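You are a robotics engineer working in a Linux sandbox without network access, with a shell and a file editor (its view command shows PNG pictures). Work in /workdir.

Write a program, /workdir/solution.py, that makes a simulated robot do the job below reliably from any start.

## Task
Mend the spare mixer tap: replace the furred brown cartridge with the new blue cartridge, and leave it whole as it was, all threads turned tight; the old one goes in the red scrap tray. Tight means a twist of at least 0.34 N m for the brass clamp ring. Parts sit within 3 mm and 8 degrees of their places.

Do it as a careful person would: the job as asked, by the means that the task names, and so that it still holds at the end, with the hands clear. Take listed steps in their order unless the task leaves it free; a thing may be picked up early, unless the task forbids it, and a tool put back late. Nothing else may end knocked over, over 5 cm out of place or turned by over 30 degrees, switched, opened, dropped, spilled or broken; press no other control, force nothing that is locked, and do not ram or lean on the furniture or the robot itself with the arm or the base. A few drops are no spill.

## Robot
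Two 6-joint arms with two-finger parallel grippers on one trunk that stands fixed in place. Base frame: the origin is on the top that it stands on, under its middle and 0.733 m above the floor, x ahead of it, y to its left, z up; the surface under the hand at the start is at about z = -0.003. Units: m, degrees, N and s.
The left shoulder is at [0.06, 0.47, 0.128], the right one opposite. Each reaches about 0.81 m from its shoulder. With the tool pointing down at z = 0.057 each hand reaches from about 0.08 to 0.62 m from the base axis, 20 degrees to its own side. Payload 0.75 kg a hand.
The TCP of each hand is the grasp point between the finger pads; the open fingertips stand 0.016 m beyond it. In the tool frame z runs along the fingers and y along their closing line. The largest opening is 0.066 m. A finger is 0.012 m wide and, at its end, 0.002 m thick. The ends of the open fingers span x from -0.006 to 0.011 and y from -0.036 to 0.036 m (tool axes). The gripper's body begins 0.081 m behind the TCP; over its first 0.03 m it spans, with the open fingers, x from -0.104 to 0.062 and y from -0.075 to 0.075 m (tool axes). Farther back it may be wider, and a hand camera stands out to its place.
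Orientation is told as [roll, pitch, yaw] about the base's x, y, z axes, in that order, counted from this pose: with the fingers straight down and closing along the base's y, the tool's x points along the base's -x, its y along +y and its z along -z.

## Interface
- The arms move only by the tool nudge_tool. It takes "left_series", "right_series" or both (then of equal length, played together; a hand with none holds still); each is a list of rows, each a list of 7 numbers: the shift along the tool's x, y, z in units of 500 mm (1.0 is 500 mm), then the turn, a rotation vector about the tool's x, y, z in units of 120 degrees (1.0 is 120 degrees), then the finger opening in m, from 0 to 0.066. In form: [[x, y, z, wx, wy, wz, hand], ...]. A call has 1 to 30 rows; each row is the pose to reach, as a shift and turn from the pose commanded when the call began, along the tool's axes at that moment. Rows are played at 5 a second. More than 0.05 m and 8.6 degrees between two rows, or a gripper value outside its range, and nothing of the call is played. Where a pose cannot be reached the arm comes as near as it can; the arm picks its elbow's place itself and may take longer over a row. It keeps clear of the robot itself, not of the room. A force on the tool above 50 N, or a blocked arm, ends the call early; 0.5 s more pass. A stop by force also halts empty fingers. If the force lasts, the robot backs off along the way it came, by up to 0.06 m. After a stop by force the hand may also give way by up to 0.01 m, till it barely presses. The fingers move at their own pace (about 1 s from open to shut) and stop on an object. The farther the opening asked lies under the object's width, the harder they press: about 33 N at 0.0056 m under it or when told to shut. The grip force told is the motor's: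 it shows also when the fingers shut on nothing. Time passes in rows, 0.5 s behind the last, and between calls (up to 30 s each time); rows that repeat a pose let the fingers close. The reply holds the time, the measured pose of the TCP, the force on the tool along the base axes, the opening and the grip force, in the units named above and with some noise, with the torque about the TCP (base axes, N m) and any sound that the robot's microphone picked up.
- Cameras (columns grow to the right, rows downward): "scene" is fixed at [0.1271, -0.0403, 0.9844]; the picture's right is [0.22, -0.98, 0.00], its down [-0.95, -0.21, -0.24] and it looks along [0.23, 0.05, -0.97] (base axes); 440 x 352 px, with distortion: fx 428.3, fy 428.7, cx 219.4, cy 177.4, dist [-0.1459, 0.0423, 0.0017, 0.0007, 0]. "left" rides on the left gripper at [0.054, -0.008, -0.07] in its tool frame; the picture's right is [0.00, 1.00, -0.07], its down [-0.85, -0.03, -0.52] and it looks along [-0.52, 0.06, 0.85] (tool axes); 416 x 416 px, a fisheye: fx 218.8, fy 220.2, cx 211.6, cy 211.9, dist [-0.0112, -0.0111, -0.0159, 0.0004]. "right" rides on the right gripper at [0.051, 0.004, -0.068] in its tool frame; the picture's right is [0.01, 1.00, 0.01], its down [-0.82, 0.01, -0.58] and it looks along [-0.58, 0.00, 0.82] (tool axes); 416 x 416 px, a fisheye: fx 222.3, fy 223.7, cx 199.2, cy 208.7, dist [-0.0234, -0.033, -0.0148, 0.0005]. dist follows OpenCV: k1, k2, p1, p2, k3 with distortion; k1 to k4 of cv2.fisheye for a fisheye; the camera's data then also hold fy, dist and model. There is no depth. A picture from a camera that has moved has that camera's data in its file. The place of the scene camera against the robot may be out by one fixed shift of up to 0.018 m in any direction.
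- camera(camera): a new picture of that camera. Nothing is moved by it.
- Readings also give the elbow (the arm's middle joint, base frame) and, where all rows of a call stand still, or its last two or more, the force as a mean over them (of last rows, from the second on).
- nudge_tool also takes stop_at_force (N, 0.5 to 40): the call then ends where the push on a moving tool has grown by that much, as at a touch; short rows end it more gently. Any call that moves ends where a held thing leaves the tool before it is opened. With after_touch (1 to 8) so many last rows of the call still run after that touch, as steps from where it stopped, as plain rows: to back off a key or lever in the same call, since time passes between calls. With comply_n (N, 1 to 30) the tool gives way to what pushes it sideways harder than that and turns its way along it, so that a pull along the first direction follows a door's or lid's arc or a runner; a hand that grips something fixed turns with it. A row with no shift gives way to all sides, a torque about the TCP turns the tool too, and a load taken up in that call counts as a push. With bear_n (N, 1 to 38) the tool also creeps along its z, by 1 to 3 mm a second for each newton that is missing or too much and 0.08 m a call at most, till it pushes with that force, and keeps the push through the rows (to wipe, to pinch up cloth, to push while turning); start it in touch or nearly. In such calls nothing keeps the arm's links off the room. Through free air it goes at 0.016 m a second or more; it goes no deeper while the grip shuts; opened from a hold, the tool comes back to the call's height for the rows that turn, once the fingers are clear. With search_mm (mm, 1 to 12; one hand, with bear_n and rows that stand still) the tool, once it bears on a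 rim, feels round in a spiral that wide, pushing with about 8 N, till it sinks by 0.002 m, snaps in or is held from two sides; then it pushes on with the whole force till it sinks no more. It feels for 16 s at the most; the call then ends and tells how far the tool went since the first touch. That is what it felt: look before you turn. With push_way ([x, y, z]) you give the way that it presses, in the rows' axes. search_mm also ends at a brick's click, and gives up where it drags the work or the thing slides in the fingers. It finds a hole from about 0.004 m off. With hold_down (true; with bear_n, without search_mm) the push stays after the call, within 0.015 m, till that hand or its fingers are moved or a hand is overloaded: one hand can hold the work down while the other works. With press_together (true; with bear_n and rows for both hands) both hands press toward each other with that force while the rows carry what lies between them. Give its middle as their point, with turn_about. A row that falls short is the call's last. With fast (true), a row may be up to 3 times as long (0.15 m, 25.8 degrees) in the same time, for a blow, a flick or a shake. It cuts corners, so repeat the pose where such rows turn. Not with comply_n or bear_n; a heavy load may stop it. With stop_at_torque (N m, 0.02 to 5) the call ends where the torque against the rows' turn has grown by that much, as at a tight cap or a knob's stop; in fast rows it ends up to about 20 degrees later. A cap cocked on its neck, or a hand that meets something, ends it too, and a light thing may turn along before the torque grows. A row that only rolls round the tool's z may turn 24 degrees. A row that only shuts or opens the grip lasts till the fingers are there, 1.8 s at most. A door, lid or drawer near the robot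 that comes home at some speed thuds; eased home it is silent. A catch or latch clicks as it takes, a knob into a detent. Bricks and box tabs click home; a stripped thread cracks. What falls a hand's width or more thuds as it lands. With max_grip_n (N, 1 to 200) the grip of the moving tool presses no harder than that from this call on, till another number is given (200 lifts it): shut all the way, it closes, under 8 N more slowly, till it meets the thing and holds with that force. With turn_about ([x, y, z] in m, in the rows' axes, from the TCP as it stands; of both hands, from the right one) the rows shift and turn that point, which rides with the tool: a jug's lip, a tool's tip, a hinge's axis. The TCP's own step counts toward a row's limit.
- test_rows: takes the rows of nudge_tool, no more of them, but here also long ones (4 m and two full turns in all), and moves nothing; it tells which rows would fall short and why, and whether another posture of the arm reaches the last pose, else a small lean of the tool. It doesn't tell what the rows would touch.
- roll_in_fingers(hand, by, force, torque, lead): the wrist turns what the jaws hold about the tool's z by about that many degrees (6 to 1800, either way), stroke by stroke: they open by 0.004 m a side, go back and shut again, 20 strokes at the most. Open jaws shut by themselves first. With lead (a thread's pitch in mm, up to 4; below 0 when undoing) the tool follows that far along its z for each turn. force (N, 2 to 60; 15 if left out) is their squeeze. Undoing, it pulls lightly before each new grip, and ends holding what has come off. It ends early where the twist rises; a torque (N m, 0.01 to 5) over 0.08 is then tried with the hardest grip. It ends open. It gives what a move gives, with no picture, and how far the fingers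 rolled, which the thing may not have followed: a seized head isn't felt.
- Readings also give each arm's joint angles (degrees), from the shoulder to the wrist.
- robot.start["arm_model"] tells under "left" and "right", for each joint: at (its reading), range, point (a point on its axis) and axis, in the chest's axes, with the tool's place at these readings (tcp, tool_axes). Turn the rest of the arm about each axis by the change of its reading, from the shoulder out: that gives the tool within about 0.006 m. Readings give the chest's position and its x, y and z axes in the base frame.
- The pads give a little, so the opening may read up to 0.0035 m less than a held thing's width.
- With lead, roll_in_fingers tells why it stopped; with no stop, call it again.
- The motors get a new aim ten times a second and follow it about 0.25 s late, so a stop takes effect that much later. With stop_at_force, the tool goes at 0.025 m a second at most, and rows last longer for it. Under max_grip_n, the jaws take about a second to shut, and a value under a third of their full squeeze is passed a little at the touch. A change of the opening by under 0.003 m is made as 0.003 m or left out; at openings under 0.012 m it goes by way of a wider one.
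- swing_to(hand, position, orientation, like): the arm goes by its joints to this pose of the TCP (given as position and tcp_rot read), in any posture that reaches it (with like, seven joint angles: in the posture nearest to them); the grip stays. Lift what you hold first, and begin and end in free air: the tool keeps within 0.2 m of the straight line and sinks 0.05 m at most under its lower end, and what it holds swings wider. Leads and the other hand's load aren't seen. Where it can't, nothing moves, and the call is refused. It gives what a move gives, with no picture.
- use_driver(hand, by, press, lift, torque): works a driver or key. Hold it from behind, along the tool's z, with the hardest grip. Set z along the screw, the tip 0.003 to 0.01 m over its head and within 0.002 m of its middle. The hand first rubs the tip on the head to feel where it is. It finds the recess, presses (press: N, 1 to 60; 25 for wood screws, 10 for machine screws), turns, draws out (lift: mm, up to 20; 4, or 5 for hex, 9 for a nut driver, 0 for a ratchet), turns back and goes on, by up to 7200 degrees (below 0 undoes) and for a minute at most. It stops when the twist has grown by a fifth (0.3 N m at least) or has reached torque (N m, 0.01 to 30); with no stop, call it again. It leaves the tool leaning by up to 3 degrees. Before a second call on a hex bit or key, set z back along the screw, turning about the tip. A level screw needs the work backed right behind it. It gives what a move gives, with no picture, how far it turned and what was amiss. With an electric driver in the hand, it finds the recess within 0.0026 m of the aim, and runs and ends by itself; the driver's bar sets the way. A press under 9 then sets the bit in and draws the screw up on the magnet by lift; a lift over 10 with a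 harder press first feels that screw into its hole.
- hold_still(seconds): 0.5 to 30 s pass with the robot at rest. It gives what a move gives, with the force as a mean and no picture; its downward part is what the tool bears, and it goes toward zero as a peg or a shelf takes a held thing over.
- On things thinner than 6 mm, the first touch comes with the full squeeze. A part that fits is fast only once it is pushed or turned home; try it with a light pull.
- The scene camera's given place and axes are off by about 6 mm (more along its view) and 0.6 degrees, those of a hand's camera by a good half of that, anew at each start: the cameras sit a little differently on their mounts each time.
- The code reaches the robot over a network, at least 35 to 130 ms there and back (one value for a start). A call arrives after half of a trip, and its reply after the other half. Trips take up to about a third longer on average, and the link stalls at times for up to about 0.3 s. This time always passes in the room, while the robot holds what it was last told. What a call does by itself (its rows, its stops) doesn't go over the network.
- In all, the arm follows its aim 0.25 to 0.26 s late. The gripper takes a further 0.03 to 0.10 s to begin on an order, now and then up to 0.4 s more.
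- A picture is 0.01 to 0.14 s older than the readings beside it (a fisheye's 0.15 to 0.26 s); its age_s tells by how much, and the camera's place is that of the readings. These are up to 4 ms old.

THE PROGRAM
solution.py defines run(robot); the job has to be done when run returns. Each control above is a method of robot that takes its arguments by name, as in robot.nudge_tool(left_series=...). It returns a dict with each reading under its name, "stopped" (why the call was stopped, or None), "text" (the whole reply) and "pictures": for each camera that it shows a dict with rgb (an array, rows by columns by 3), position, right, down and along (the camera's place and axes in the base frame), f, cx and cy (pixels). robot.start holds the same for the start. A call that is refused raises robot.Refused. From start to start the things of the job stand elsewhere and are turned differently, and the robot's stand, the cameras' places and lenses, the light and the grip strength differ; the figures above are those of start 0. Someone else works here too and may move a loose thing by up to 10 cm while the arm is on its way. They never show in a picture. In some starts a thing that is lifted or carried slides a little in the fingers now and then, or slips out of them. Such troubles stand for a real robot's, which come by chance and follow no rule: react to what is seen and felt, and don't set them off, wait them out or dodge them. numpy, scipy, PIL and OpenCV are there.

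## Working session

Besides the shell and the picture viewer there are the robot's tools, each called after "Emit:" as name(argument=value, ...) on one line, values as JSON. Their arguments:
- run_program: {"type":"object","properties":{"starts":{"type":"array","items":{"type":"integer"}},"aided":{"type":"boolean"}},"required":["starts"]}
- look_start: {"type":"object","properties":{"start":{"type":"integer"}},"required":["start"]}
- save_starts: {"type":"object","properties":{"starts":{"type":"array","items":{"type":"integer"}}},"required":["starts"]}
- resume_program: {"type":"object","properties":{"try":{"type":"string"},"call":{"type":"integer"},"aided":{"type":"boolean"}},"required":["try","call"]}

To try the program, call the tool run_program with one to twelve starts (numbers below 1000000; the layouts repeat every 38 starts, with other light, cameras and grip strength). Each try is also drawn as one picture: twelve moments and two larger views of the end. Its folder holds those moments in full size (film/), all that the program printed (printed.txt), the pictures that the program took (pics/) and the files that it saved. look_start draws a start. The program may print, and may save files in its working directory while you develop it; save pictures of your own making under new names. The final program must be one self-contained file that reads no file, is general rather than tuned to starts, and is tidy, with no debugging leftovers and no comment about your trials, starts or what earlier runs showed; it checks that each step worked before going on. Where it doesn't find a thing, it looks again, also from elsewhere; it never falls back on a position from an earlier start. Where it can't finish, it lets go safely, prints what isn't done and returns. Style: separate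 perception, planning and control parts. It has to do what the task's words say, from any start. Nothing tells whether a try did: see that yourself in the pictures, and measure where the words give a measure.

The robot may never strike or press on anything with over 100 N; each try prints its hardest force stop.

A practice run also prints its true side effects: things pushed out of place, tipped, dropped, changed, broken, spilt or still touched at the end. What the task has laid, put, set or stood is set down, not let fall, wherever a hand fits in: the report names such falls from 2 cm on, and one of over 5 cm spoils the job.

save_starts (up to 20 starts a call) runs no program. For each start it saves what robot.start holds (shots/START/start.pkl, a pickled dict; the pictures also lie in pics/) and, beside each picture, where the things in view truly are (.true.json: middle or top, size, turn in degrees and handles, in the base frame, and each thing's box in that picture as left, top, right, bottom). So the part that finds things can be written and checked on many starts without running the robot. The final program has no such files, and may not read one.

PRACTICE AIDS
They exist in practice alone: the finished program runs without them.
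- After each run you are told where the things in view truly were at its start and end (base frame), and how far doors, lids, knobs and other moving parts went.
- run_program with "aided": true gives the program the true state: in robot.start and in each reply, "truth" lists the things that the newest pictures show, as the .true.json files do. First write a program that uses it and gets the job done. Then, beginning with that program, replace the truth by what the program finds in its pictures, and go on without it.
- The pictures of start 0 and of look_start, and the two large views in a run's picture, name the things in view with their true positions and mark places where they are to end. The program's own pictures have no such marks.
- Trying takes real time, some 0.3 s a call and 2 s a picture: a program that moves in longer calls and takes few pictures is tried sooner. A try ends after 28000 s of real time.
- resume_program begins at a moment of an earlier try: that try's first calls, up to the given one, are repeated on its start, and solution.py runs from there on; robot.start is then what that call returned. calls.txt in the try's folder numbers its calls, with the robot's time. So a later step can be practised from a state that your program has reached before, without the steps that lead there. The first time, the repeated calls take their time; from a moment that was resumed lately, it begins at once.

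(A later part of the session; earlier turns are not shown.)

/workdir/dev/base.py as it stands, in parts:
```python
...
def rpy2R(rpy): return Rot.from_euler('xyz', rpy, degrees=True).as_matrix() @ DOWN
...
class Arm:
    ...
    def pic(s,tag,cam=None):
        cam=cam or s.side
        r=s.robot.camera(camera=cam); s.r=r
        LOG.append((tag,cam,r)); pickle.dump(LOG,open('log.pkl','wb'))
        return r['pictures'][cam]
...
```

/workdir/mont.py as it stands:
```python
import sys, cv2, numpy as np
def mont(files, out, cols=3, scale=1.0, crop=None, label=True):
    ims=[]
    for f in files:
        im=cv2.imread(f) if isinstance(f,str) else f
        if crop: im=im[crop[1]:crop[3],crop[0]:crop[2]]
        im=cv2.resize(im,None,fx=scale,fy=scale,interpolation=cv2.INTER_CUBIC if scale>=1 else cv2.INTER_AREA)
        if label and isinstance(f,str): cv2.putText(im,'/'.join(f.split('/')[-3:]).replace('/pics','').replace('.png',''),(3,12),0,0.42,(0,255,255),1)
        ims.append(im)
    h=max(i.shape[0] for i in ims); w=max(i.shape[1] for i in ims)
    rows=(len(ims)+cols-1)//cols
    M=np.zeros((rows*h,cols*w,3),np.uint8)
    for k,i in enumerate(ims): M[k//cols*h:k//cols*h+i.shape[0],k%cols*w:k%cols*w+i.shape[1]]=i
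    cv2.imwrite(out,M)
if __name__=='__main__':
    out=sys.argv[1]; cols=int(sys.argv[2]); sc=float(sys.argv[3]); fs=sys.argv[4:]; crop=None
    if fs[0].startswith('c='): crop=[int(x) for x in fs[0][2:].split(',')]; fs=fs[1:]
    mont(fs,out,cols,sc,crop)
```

View /workdir/v/a.png

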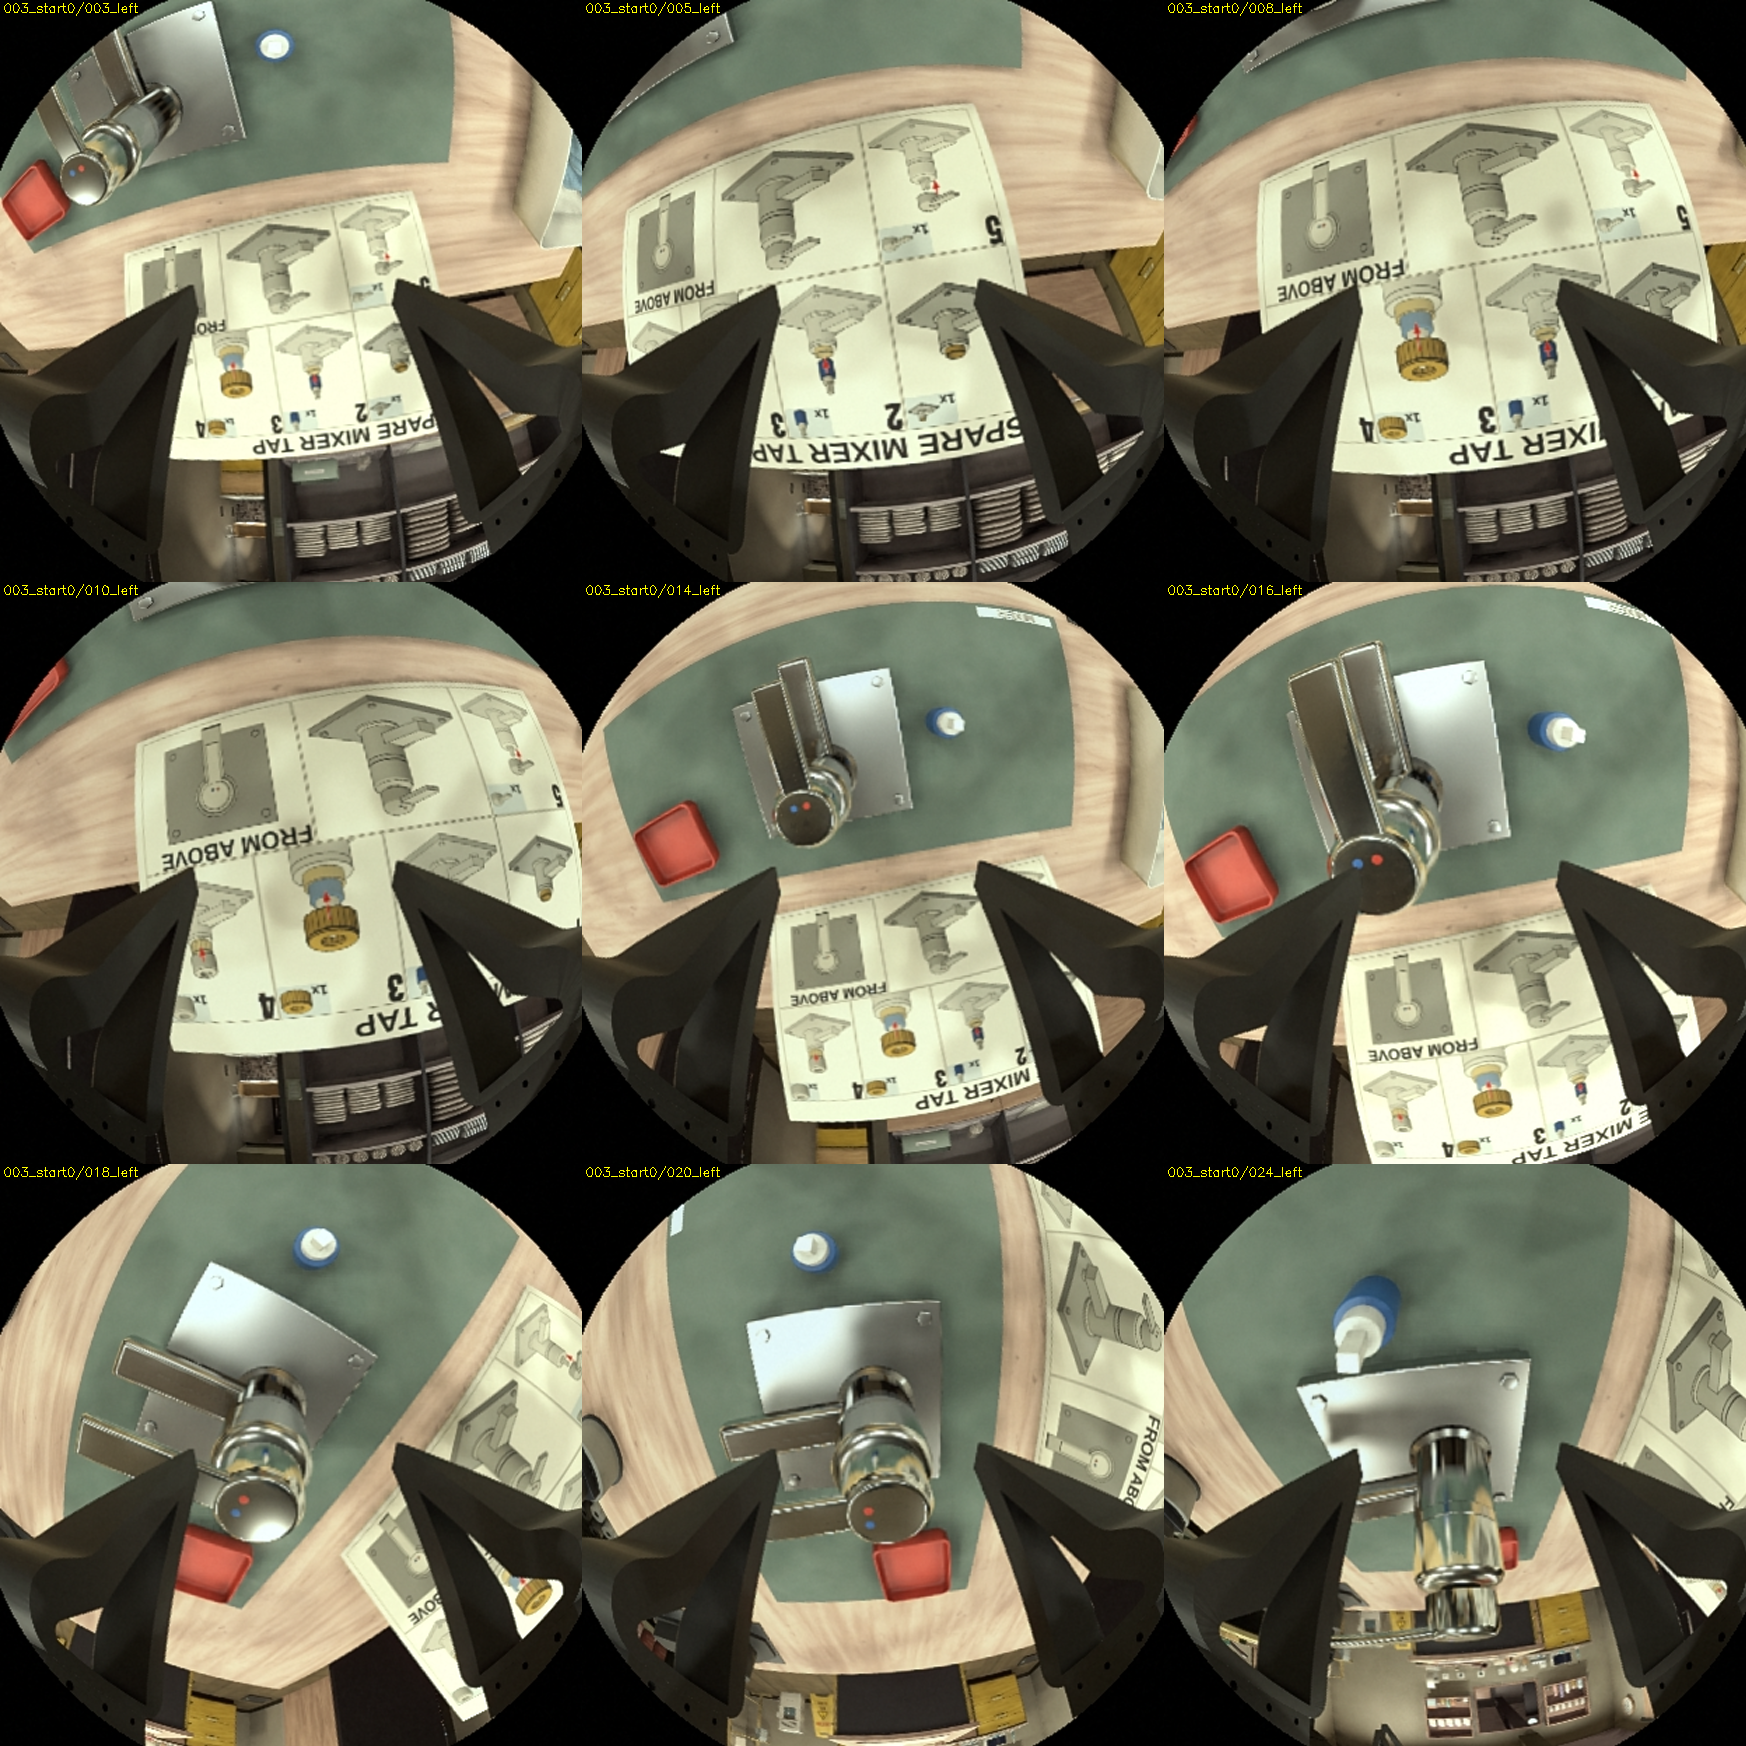

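```bash
cd /workdir; python3 - <<'E'
import cv2
from mont import mont
P='runs/003_start0/pics/'
a=cv2.imread(P+'020_left.png')[40:290,70:320]
b=cv2.imread(P+'024_left.png')[70:350,60:310]
c=cv2.imread(P+'016_left.png')[20:270,70:320]
d=cv2.rotate(cv2.imread(P+'008_left.png')[60:310,60:360],cv2.ROTATE_180)[:,:250]
mont([a,b,c,d],'v/a.png',2,3.2)
E
```

```text
(no output)
```

View /workdir/v/a.png

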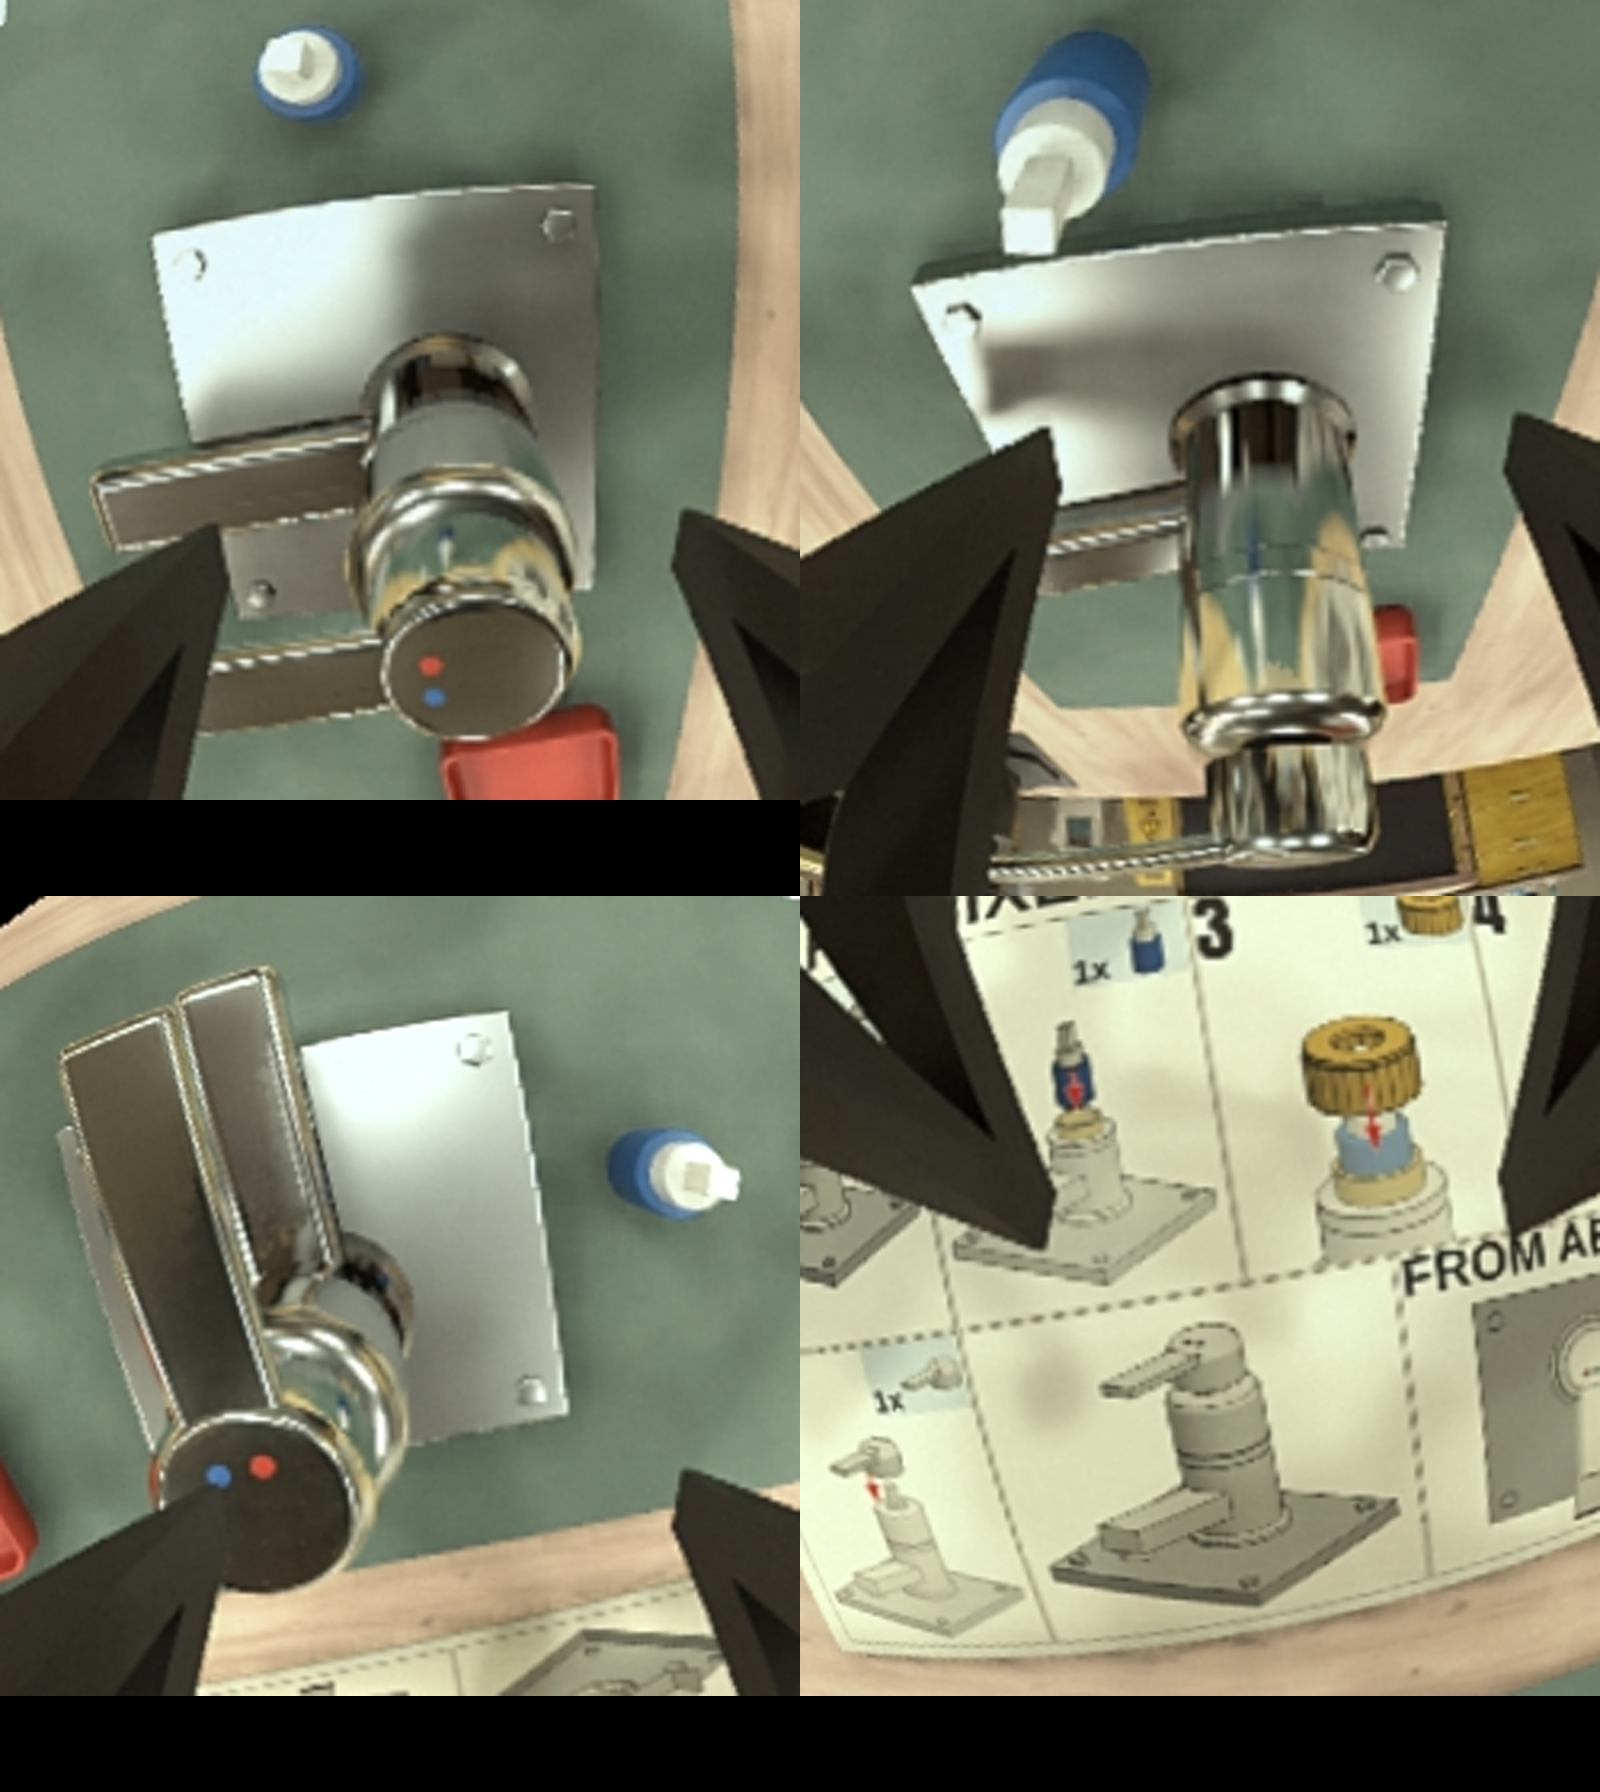

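```bash
cd /workdir; cat > dev/vis0.py <<'E'
from scipy.optimize import least_squares
from scipy import ndimage
class View:
    def __init__(s,pic):
        s.rgb=np.asarray(pic['rgb']).astype(np.float32)
        s.f=np.array([pic['f'],pic.get('fy',pic['f'])]); s.c=np.array([pic['cx'],pic['cy']])
        s.k=np.array(pic.get('dist',[0]*5),float); s.fish=pic.get('model')=='fisheye'
        R=np.array([pic['right'],pic['down'],pic['along']],float).T
        u,_,vt=np.linalg.svd(R); s.R=u@vt; s.p=np.array(pic['position'],float)
    def proj(s,X,pose=None):
        R,p=pose if pose is not None else (s.R,s.p)
        Xc=(np.asarray(X,float)-p)@R; k=s.k
        if s.fish:
            r=np.hypot(Xc[...,0],Xc[...,1])+1e-12; th=np.arctan2(r,Xc[...,2]); t=np.minimum(th,1.15); t2=t*t
            d=t*(1+t2*(k[0]+t2*(k[1]+t2*(k[2]+t2*k[3]))))+0.5*(th-t)
            xy=Xc[...,:2]*(d/r)[...,None]
        else:
            x=Xc[...,0]/Xc[...,2]; y=Xc[...,1]/Xc[...,2]; r2=x*x+y*y; g=1+r2*(k[0]+r2*(k[1]+r2*k[4]))
            xy=np.stack([x*g+2*k[2]*x*y+k[3]*(r2+2*x*x),y*g+k[2]*(r2+2*y*y)+2*k[3]*x*y],-1)
        return xy*s.f+s.c
    def rays(s,uv,pose=None):
        R,p=pose if pose is not None else (s.R,s.p)
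        xy=(np.asarray(uv,float)-s.c)/s.f; d=np.linalg.norm(xy,axis=-1)+1e-12; k=s.k
        t=np.linspace(0,1.15,400); t2=t*t
        th=np.interp(d,t*(1+t2*(k[0]+t2*(k[1]+t2*(k[2]+t2*k[3])))),t)
        return np.concatenate([xy*(np.sin(th)/d)[...,None],np.cos(th)[...,None]],-1)@R.T
    def sample(s,uv,img=None):
        img=s.rgb if img is None else img
        uv=np.asarray(uv,np.float32)
        return cv2.remap(img,uv[...,0],uv[...,1],cv2.INTER_LINEAR,borderValue=0)
def greenness(rgb):
    b=cv2.GaussianBlur(rgb,(0,0),0.8)
    return (b[...,1]-0.75*b[...,0]-0.25*b[...,2])/(b.mean(-1)+25)
E
cat > t1.py <<'E'
exec(open('dev/base.py').read()); exec(open('dev/vis0.py').read())
from mont import mont
ims=[]
for s in [0,1,2,3,5,9,10,14,17,22]:
    d=pickle.load(open(f'shots/{s}/start.pkl','rb'))
    for c in ['left','right']:
        v=View(d['pictures'][c]); g=greenness(v.rgb)
        ims.append(cv2.applyColorMap(np.clip(128+g*640,0,255).astype(np.uint8),cv2.COLORMAP_JET)[:280])
mont(ims,'v/a.png',4,1.0)
E
python3 t1.py
```

```text
(no output)
```

View /workdir/v/a.png

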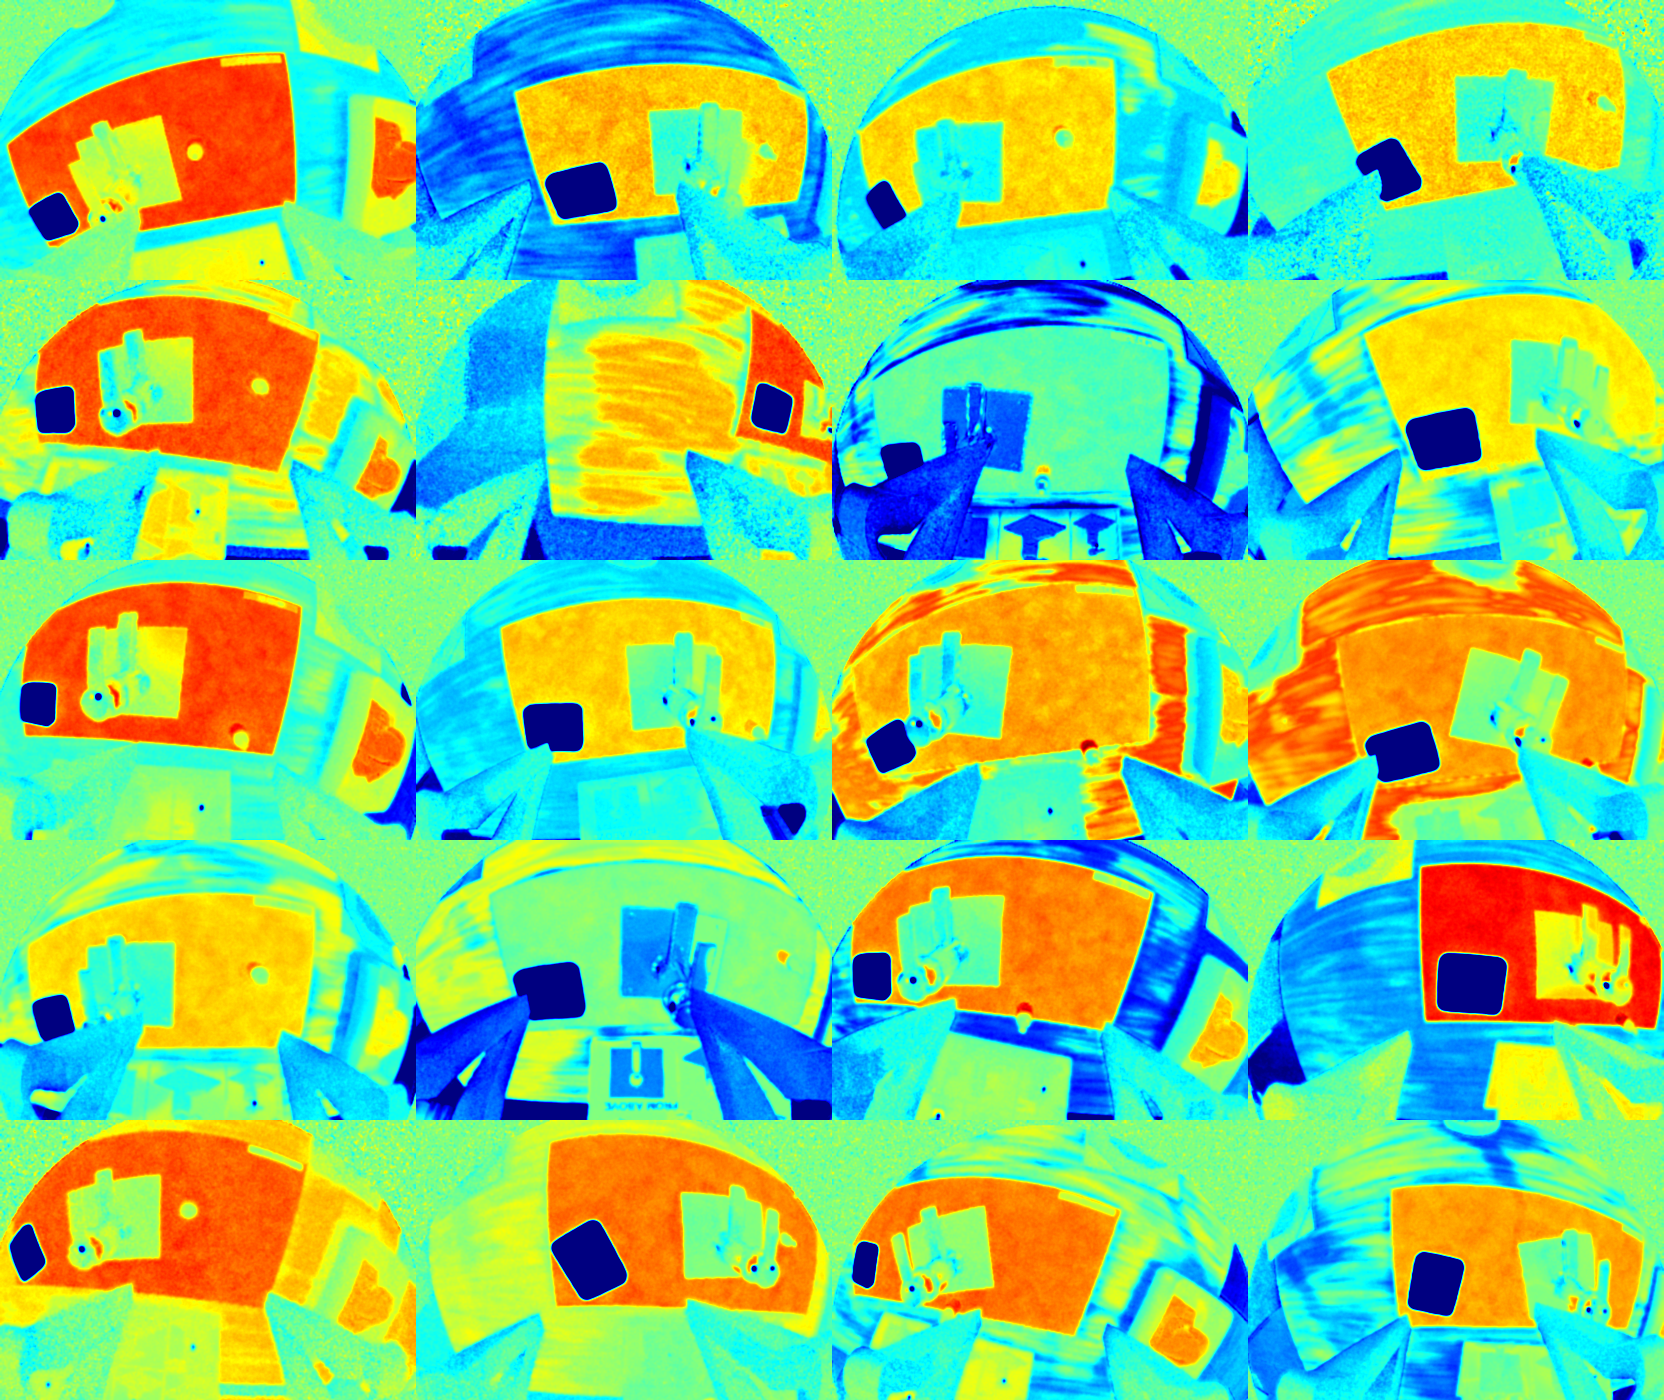

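```bash
cd /workdir; cat >> dev/vis0.py <<'E'
def tint(rgb):
    l=np.log(rgb+12.0)
    return np.stack([l[...,1]-l[...,0],l[...,1]-l[...,2],l.mean(-1)],-1)
def lens_mask(v):
    h,w=v.rgb.shape[:2]; u,vv=np.meshgrid(np.arange(w),np.arange(h))
    return np.hypot((u-v.c[0])/v.f[0],(vv-v.c[1])/v.f[1])<0.93
def board_distance(v,pts=None,pose=None):
    t=tint(cv2.GaussianBlur(v.rgb,(0,0),1.0))
    if pts is None:
        x,y=np.meshgrid(np.linspace(0.2,0.42,30),np.linspace(-0.22,0.25,60)); pts=np.stack([x,y,0*x],-1).reshape(-1,3)
    uv=np.round(v.proj(pts,pose)).astype(int); h,w=t.shape[:2]
    ok=(uv[:,0]>=0)&(uv[:,0]<w)&(uv[:,1]>=0)&(uv[:,1]<h); uv=uv[ok]
    S=t[uv[:,1],uv[:,0]]; S=S[(S[:,2]>np.log(55))&(S[:,2]<np.log(215))]
    if len(S)<20: return None
    Z=S/[0.03,0.04,0.2]
    dens=np.exp(-0.5*((Z[::5,None]-Z[None])**2).sum(-1)).sum(1)
    m=S[::5][np.argmax(dens*np.exp(4*S[::5,0]))]
    for _ in range(4):
        wt=np.exp(-0.5*(((S-m)/[0.03,0.04,0.2])**2).sum(-1)); m=wt@S/wt.sum()
    d=t-m
    v.board=m
    return np.sqrt((d[...,0]/0.075)**2+(d[...,1]/0.11)**2+(d[...,2]/np.where(d[...,2]>0,0.4,0.75))**2)
E
cat > t1.py <<'E'
exec(open('dev/base.py').read()); exec(open('dev/vis0.py').read())
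from mont import mont
ims=[]
for s in range(40):
    d=pickle.load(open(f'shots/{s}/start.pkl','rb'))
    for c in ['left','right']:
        v=View(d['pictures'][c]); g=board_distance(v)
        ims.append(cv2.applyColorMap(np.clip(255-g*128,0,255).astype(np.uint8),cv2.COLORMAP_JET)[:260])
        # lens radius
        h,w=v.rgb.shape[:2]; u,vv=np.meshgrid(np.arange(w),np.arange(h)); r=np.hypot((u-v.c[0])/v.f[0],(vv-v.c[1])/v.f[1])
        m=(v.rgb.mean(-1)>60); 
        if s<8: print(s,c,np.exp(v.board[2]).round(),v.board[:2],r[m].max().round(3), (r[m].max()*v.f[0]).round(1), np.degrees(np.arccos(v.rays(v.c+[r[m].max()*v.f[0],0])@v.R[:,2])).round(1))
mont(ims,'v/a.png',8,0.5)
E
python3 t1.py
```

```text
0 left 124.0 [0.1223 0.162 ] 1.054 230.6 64.5
0 right 133.0 [0.0462 0.1693] 0.998 221.8 64.2
1 left 131.0 [0.0348 0.1779] 0.978 211.6 65.0
1 right 130.0 [0.0491 0.1369] 1.028 229.5 64.6
2 left 131.0 [0.0869 0.2407] 1.012 214.3 64.7
2 right 131.0 [0.0991 0.214 ] 1.001 217.0 64.9
3 left 159.0 [-0.0639  0.1439] 0.928 211.5 64.2
3 right 144.0 [0.0421 0.1215] 1.001 222.6 64.2
4 left 126.0 [0.0417 0.2291] 1.027 217.9 64.9
4 right 125.0 [0.0254 0.11  ] 0.992 217.6 64.7
5 left 112.0 [0.1094 0.1994] 1.011 216.9 64.6
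5 right 119.0 [0.0449 0.1511] 1.03 211.8 64.2
6 left 167.0 [0.0398 0.0567] 1.01 215.1 64.7
6 right 147.0 [0.0749 0.1648] 0.952 223.4 65.3
7 left 123.0 [0.1141 0.1402] 0.977 214.7 64.8
7 right 126.0 [0.0338 0.0912] 1.031 230.4 64.5
```

View /workdir/v/a.png

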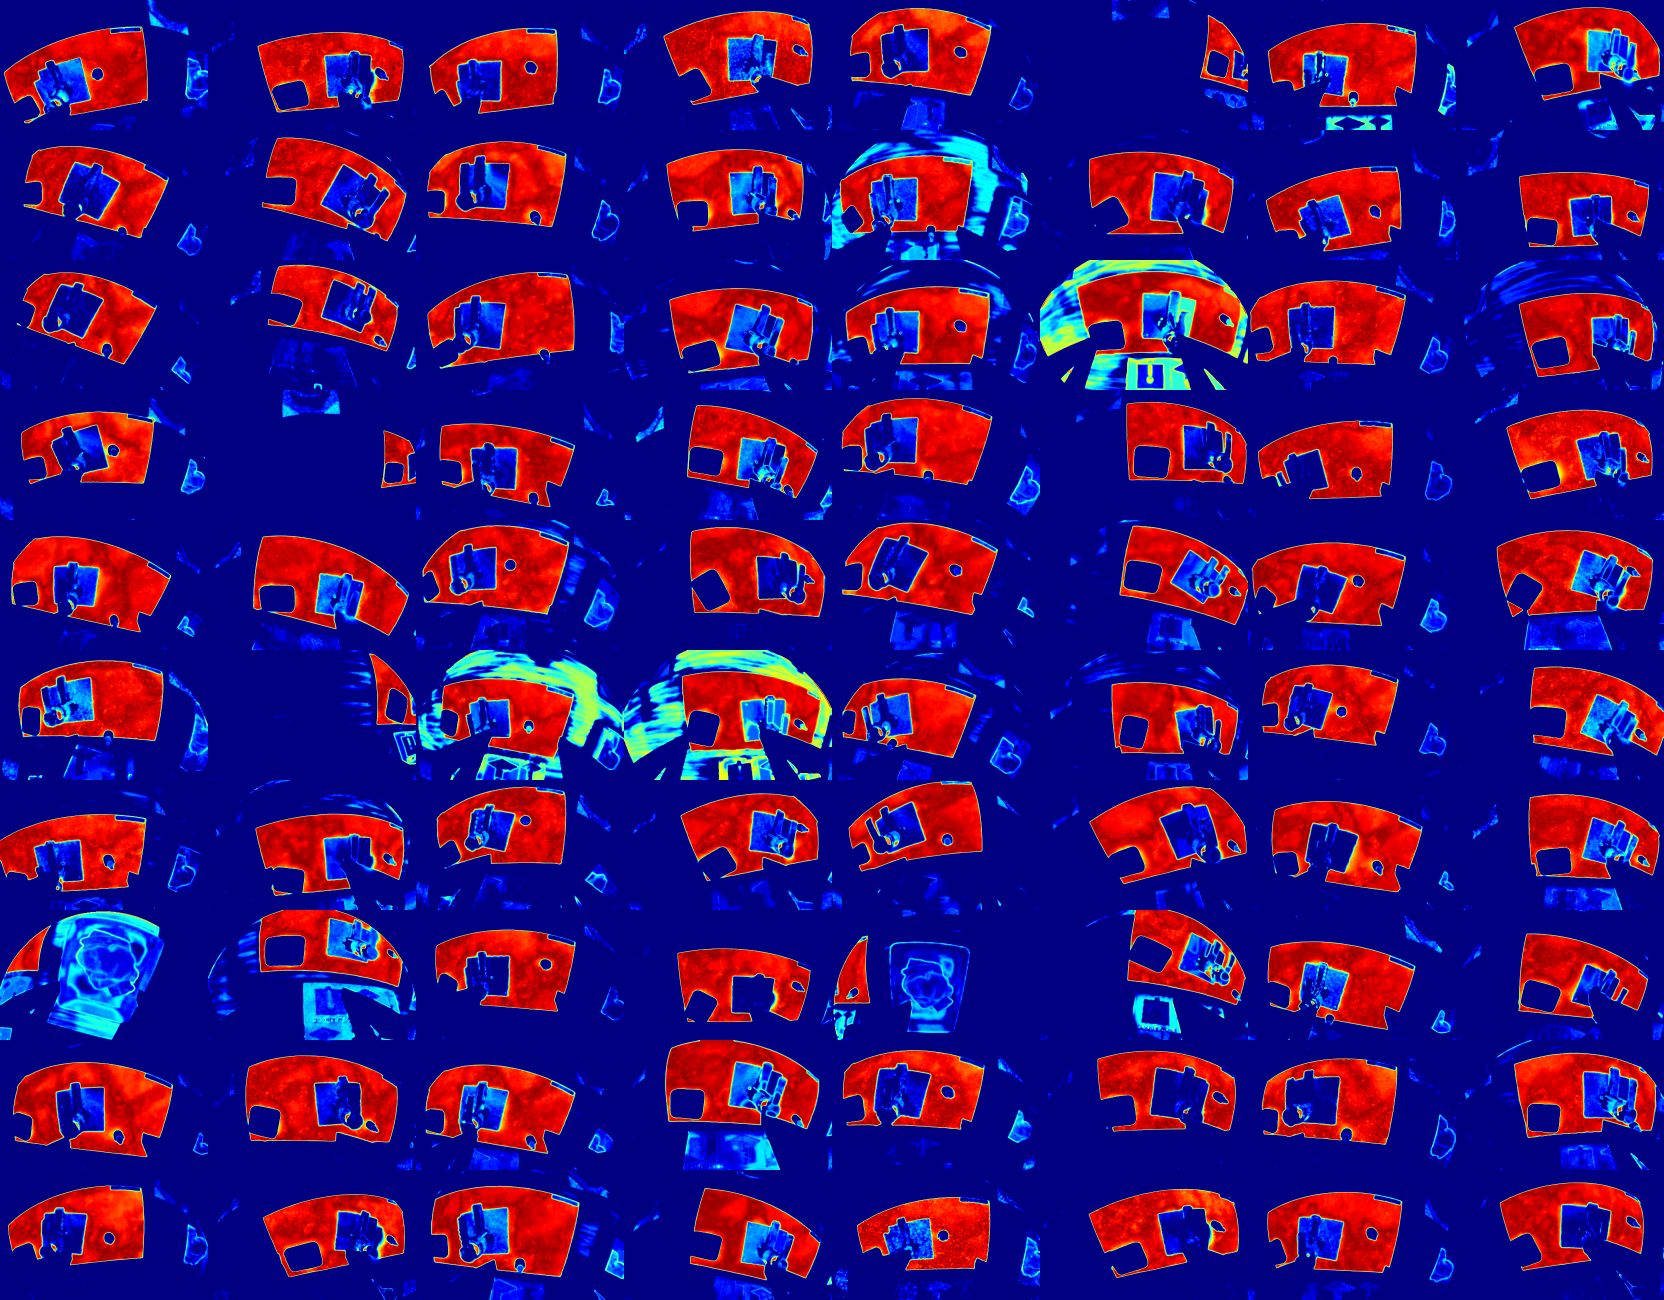

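```bash
cd /workdir; cat >> dev/vis0.py <<'E'
def Rz(a): return Rot.from_euler('z',a,degrees=True).as_matrix()
def find_edges(v,dist,block,X,T,N,pose,reach):
    """X points, T tangents, N 3D direction towards the green side."""
    uv=v.proj(X,pose); t=v.proj(X+1e-4*T,pose)-uv; t/=np.linalg.norm(t,axis=1,keepdims=True)+1e-12
    n=np.stack([-t[:,1],t[:,0]],1); n*=-np.sign(((v.proj(X+1e-4*N,pose)-uv)*n).sum(1))[:,None]  # n points away from green
    o=np.arange(-reach-5,reach+5.01,0.5)
    P=uv[:,None]+o[None,:,None]*n[:,None]
    D=v.sample(P,dist); B=v.sample(P,1-block)<0.99; C=v.sample(P)
    C=(C*2+v.sample(P+t[:,None])+v.sample(P-t[:,None]))/4
    G=np.linalg.norm(ndimage.gaussian_filter1d(C,1.2,axis=1,order=1),axis=2)
    green=np.clip((1.1-D)/0.5,0,1)
    k=np.r_[np.ones(6),np.zeros(5),-np.ones(6)]/6
    S=ndimage.correlate1d(green,k,axis=1,mode='nearest'); Bk=ndimage.maximum_filter1d(B,13,axis=1)
    S=np.where(Bk|(np.abs(o)>reach),-1,S)
    j=np.argmax(S-0.15*(o/reach)**2,axis=1); i=np.arange(len(X)); ok=S[i,j]>0.6
    W=np.where(np.abs(o[None]-o[j][:,None])<=2,G,0); j=np.clip(np.argmax(W,1),1,len(o)-2)
    a,b,c=G[i,j-1],G[i,j],G[i,j+1]; ok&=(b>=a)&(b>=c)
    off=o[j]+0.25*(a-c)/np.minimum(a-2*b+c,-1e-6)
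    return ok,uv+off[:,None]*n,n
def rect_pts(n):
    """unit square edge points, tangents, outward normals"""
    s=np.linspace(-0.97,0.97,n); X=[];T=[];N=[]
    for d in [(1,0),(0,1),(-1,0),(0,-1)]:
        d=np.array([*d,0.]); t=np.array([-d[1],d[0],0]); X.append(d+s[:,None]*t); T.append(np.tile(t,(n,1))); N.append(np.tile(d,(n,1)))
    return np.vstack(X),np.vstack(T),np.vstack(N)
def fill_hull(mask,uv):
    cv2.fillConvexPoly(mask,cv2.convexHull(np.round(np.clip(uv,-2000,2000)).astype(np.int32)),1)
def cyl(r,z0,z1,n=20):
    a=np.linspace(0,2*np.pi,n,endpoint=False); return np.vstack([np.stack([r*np.cos(a),r*np.sin(a),0*a+z],1) for z in np.linspace(z0,z1,3)])
def box(x,y,z): return np.array([[a,b,c] for a in np.linspace(*x,4) for b in y for c in z])
def finger_hulls(w):
    out=[]
    for sg in (1,-1):
        st=[(0.018,0.008,0.003),(-0.01,0.014,0.014),(-0.035,0.02,0.026),(-0.05,0.026,0.04),(-0.08,0.03,0.05)]
        for (z0,x0,y0),(z1,x1,y1) in zip(st,st[1:]):
            out.append(np.vstack([box((-x,x),(sg*w/2,sg*(w/2+y)),(z,)) for z,x,y in((z0,x0,y0),(z1,x1,y1))]))
    return out
def moved(pose,x):
    R,p=pose; return Rot.from_rotvec(x[:3]).as_matrix()@R,p+x[3:6]
def lens_block(v):
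    h,w=v.rgb.shape[:2]; u,vv=np.meshgrid(np.arange(w),np.arange(h))
    return (v.rays(np.stack([u,vv],-1))@v.R[:,2]<np.cos(np.radians(63))).astype(np.uint8)
def truth_fit(v,tool,w,T,geo=None,lever=True,dbg=None,pose=None):
    """camera pose in the true base frame, from true board and tap."""
    tap=T['spare mixer tap']; bd=T['mixer work board']; s=(tap['size'][0]+tap['size'][1]+tap['size'][2])/(0.164+0.174+0.092)
    z0=tap['foot_top_z'][0]; yaw=tap['yaw']+90
    org=np.array([*tap['centre'][:2],z0])+Rz(yaw)@[0.031*s,0,0]
    dist=board_distance(v).astype(np.float32)
    base=lens_block(v)
    for h in finger_hulls(w): fill_hull(base,v.proj(h@tool[0].T+tool[1]))
    pose=pose or (v.R,v.p); U,UT,UN=rect_pts(40)
    g=np.array([0.056,-0.092,0.082,0.008]) if geo is None else np.array(geo)
    def model(q):
        gg=g+q[:4]; Rt=Rz(yaw+q[4]); Rb=Rz(bd['yaw']+90+q[5])
        P=(U*[(gg[0]-gg[1])/2,gg[2],0]+[(gg[0]+gg[1])/2,0,gg[3]])*s@Rt.T+org
        B=U*[bd['size'][1]/2+q[6],bd['size'][0]/2+q[7],0]@Rb.T+[bd['centre'][0]+q[8],bd['centre'][1]+q[9],z0]
        return np.vstack([P,B]),np.vstack([UT@Rt.T,UT@Rb.T]),np.vstack([UN@Rt.T,-UN@Rb.T])
    q=np.zeros(10); sg=np.r_[[0.01,0.01,0.01,1e-5] if geo is None else [1e-5]*4,0.3,0.3,[0.0004]*4]
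    for reach in (30,16,8,4,3):
        block=base.copy(); m=np.zeros_like(block)
        for h in [cyl(0.028,0,0.118),box((-0.118,0),(-0.016,0.016),(0.03,0.058))]+([cyl(0.022,0.12,0.15),box((-0.086,0),(-0.012,0.012),(0.14,0.156))] if lever else []):
            fill_hull(m,v.proj(h*s@Rz(yaw).T+org,pose))
        block|=m
        X,Tn,N=model(q); ok,uv,n=find_edges(v,dist,block.astype(np.float32),X,Tn,N,pose,reach)
        def res(x):
            pp=moved(pose,x)
            return np.r_[((v.proj(model(x[6:])[0][ok],pp)-uv[ok])*n[ok]).sum(1),x[6:]/sg*(10 if reach>8 else 1),(pp[1]-v.p)/0.02]
        r=least_squares(res,np.r_[np.zeros(6),q],loss='soft_l1' if reach>4 else 'cauchy',f_scale=max(0.5,reach/10),x_scale=np.r_[[0.01]*3,[0.003]*3,sg])
        pose=moved(pose,r.x); q=r.x[6:]
    e=r.fun[:ok.sum()]
    if dbg is not None:
        K=3; im=cv2.resize(v.rgb[...,::-1].astype(np.uint8),None,fx=K,fy=K,interpolation=cv2.INTER_CUBIC)
        for c in cv2.findContours(block,cv2.RETR_LIST,cv2.CHAIN_APPROX_NONE)[0]: cv2.polylines(im,[c*K+1],True,(255,0,255),1)
        for p in v.proj(model(q)[0],pose): cv2.circle(im,tuple(np.round(np.clip(p,-99,999)*K+1).astype(int)),1,(255,255,0),-1)
        for p in uv[ok]: cv2.circle(im,tuple(np.round(p*K+1).astype(int)),1,(0,0,255),-1)
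        dbg.append(im)
    return dict(pose=pose,g=g+q[:4],q=q,n=(ok[:160].sum(),ok[160:].sum()),mad=np.median(np.abs(e)),org=org,yaw=yaw+q[4],s=s)
E
cat > tl.py <<'E'
exec(open('/workdir/dev/base.py').read()); exec(open('/workdir/dev/vis0.py').read())
from mont import mont
import json
def shot(s):
    d=pickle.load(open(f'/workdir/shots/{s}/start.pkl','rb')); T={}
    for c in ['scene','left','right']:
        for t in json.load(open(f'/workdir/shots/{s}/pics/000_{c}.true.json'))['things']:
            if 'centre' in t: T[t['name']]=t
    return d,T
E
cat > t1.py <<'E'
from tl import *
ims=[]; G=[]; out={}
for s in range(40):
    d,T=shot(s)
    for c in ['left','right']:
        if abs(d[c+'_position'][1])>0.4: continue
        v=View(d['pictures'][c]); tool=(rpy2R(d[c+'_tcp_rot']),np.array(d[c+'_position']))
        f=truth_fit(v,tool,0.066,T,dbg=ims if s<2 else None)
        R,p=f['pose']; dR=R@v.R.T; tcp=p+dR@(tool[1]-v.p)
        if s<14: print(s,c,f['n'],round(f['mad'],2),'geo',f['g'][:3]*1000,'rot',Rot.from_matrix(dR).as_rotvec(degrees=True).round(1),'cam',((p-v.p)*1000).round(1),'tcp',((tcp-tool[1])*1000).round(1))
        G.append(np.r_[f['g']*1000,f['q'][6:8]*1000,Rot.from_matrix(dR).as_rotvec(degrees=True),(tcp-tool[1])*1000]); out[s,c]=f
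G=np.array(G); print(np.median(G,0),G.std(0)); pickle.dump(out,open('v/fits.pkl','wb'))
mont([i[:800] for i in ims],'v/a.png',2,0.7)
E
time python3 t1.py
```

```text
0 left (np.int64(87), np.int64(112)) 0.09 geo [ 59.1336 -95.5762  82.3729] rot [-1.4  0.4 -5. ] cam [-0.3 11.  -1. ] tcp [-0.3  4.6 -1.6]
0 right (np.int64(89), np.int64(132)) 0.11 geo [ 56.8351 -95.0613  82.2932] rot [-0.9  0.  -3.6] cam [ 2.3  4.  -0.6] tcp [ 1.8 -0.4 -0.5]
1 left (np.int64(112), np.int64(57)) 0.33 geo [ 59.8125 -99.1474  86.3419] rot [3.  1.  0.4] cam [  5.6 -22.6  25.5] tcp [  4.4 -18.6  25. ]
1 right (np.int64(97), np.int64(109)) 0.09 geo [ 57.385  -96.9079  82.1374] rot [-1.1 -1.9 -2.3] cam [-4.4  8.8 -2.6] tcp [-2.   5.5 -1. ]
2 left (np.int64(80), np.int64(109)) 0.1 geo [ 56.9262 -96.3075  81.5801] rot [ 2.1 -2.2 -0.9] cam [ 3.4 -4.9  0.3] tcp [ 6.4 -3.2  2.8]
3 left (np.int64(99), np.int64(104)) 0.11 geo [ 58.3593 -96.5673  82.6634] rot [-0.4  1.3 -1.4] cam [-3.1  6.2  2.7] tcp [-4.6  4.5  1.6]
3 right (np.int64(95), np.int64(97)) 0.12 geo [ 55.9346 -96.5153  81.7738] rot [-0.5 -1.7 -1.6] cam [-0.8  3.1 -0.2] tcp [1.3 1.  1.4]
4 left (np.int64(125), np.int64(105)) 0.11 geo [ 58.4863 -97.546   83.2003] rot [0.  1.2 0.8] cam [-0.8  0.7  5.2] tcp [-2.4  1.4  4.1]
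4 right (np.int64(91), np.int64(119)) 0.08 geo [ 56.0552 -97.6221  81.271 ] rot [-4.   0.5  1.3] cam [10.7 -7.2 -4.3] tcp [ 10.3 -10.8  -4.4]
5 left (np.int64(82), np.int64(110)) 0.12 geo [ 57.1627 -97.2803  81.5391] rot [ 1.1 -0.2  0.2] cam [ 1.   1.6 -4.4] tcp [ 1.3  3.3 -3.9]
5 right (np.int64(92), np.int64(116)) 0.11 geo [ 56.2153 -96.4025  81.7828] rot [4.2 0.1 3.3] cam [-7.8 -2.8  1. ] tcp [-7.7  5.2  0.6]
6 left (np.int64(96), np.int64(103)) 0.12 geo [ 58.3806 -97.3389  82.6553] rot [ 0.6 -3.1 -1.2] cam [-8.4  5.1  0. ] tcp [-4.7  4.6  3. ]
6 right (np.int64(94), np.int64(114)) 0.08 geo [ 57.1174 -96.5348  82.6801] rot [0.  0.9 3.1] cam [ 4.6 -3.6  0.6] tcp [ 3.3 -0.7 -0.3]
7 left (np.int64(95), np.int64(105)) 0.09 geo [ 57.9488 -96.5665  82.7297] rot [-1.9  2.2 -2.7] cam [ 1.1 12.6  5.6] tcp [-1.6  7.7  3.4]
7 right (np.int64(100), np.int64(109)) 0.12 geo [ 56.4559 -95.9994  82.2078] rot [2.  3.  1.1] cam [-1.1  0.8  7.4] tcp [-5.   4.3  5. ]
8 left (np.int64(92), np.int64(91)) 0.12 geo [ 56.9444 -97.6056  82.3701] rot [0.6 2.  0.3] cam [2.5 9.6 6.3] tcp [-0.1 10.6  4.6]
8 right (np.int64(105), np.int64(130)) 0.09 geo [ 56.4158 -98.126   82.4782] rot [-1.1 -3.4 -2.2] cam [ 7.   5.3 -9.5] tcp [10.9  2.  -6.3]
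9 left (np.int64(92), np.int64(124)) 0.11 geo [ 56.9315 -96.53    81.8147] rot [-0.1  0.8 -2.9] cam [-0.1 10.1  2.2] tcp [-1.   7.4  1.4]
9 right (np.int64(87), np.int64(124)) 0.09 geo [ 56.8412 -96.7284  81.5362] rot [2.6 1.3 0. ] cam [ 2.6 -0.4  0.8] tcp [ 0.9  3.1 -0.4]
10 left (np.int64(87), np.int64(105)) 0.13 geo [ 58.0976 -96.6864  82.8964] rot [ 1.  -1.1 -0.1] cam [-3.7  0.2 -0. ] tcp [-2.3  1.4  1. ]
10 right (np.int64(96), np.int64(106)) 0.15 geo [ 58.1078 -96.7353  81.9279] rot [-1.7 -4.5  3.6] cam [ 2.   0.4 -9.4] tcp [ 7.7  1.5 -5.3]
11 left (np.int64(97), np.int64(88)) 0.12 geo [ 58.9736 -95.8764  82.6696] rot [ 1.1 -4.   3.2] cam [-6.  -4.8  2.7] tcp [-1.3 -0.7  6.2]
11 right (np.int64(63), np.int64(118)) 0.09 geo [ 55.9994 -94.7097  81.8454] rot [1.1 2.3 0.5] cam [  4.4 -10.2   5.7] tcp [ 1.5 -8.4  3.6]
12 left (np.int64(90), np.int64(89)) 0.12 geo [  49.0606 -106.687    83.1086] rot [ 4.4 -1.2 -0.2] cam [-3.8 -4.7 -4.2] tcp [-2.2  0.7 -2.2]
13 left (np.int64(101), np.int64(66)) 0.19 geo [  59.6884 -107.3619   86.2128] rot [ 1.  -1.5 -2.7] cam [-37.5  -1.8  28.6] tcp [-35.8  -3.   29.9]
13 right (np.int64(88), np.int64(120)) 0.08 geo [ 57.2594 -95.4951  82.5962] rot [-1.4 -2.5 -1.2] cam [-0.5  7.6 -3.2] tcp [ 2.5  4.5 -0.5]
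[ 57.1845 -96.6864  82.1374   8.      -0.067    0.0183   0.0277   0.2028   0.2348   0.0041   0.7003   1.2123] [ 3.4176  4.6696  5.6776  0.      3.0137  0.0227  1.8675  2.0597  1.9925  8.7982  7.6637 13.7921]
real	0m10.025s
user	0m10.171s
sys	0m0.056s
```

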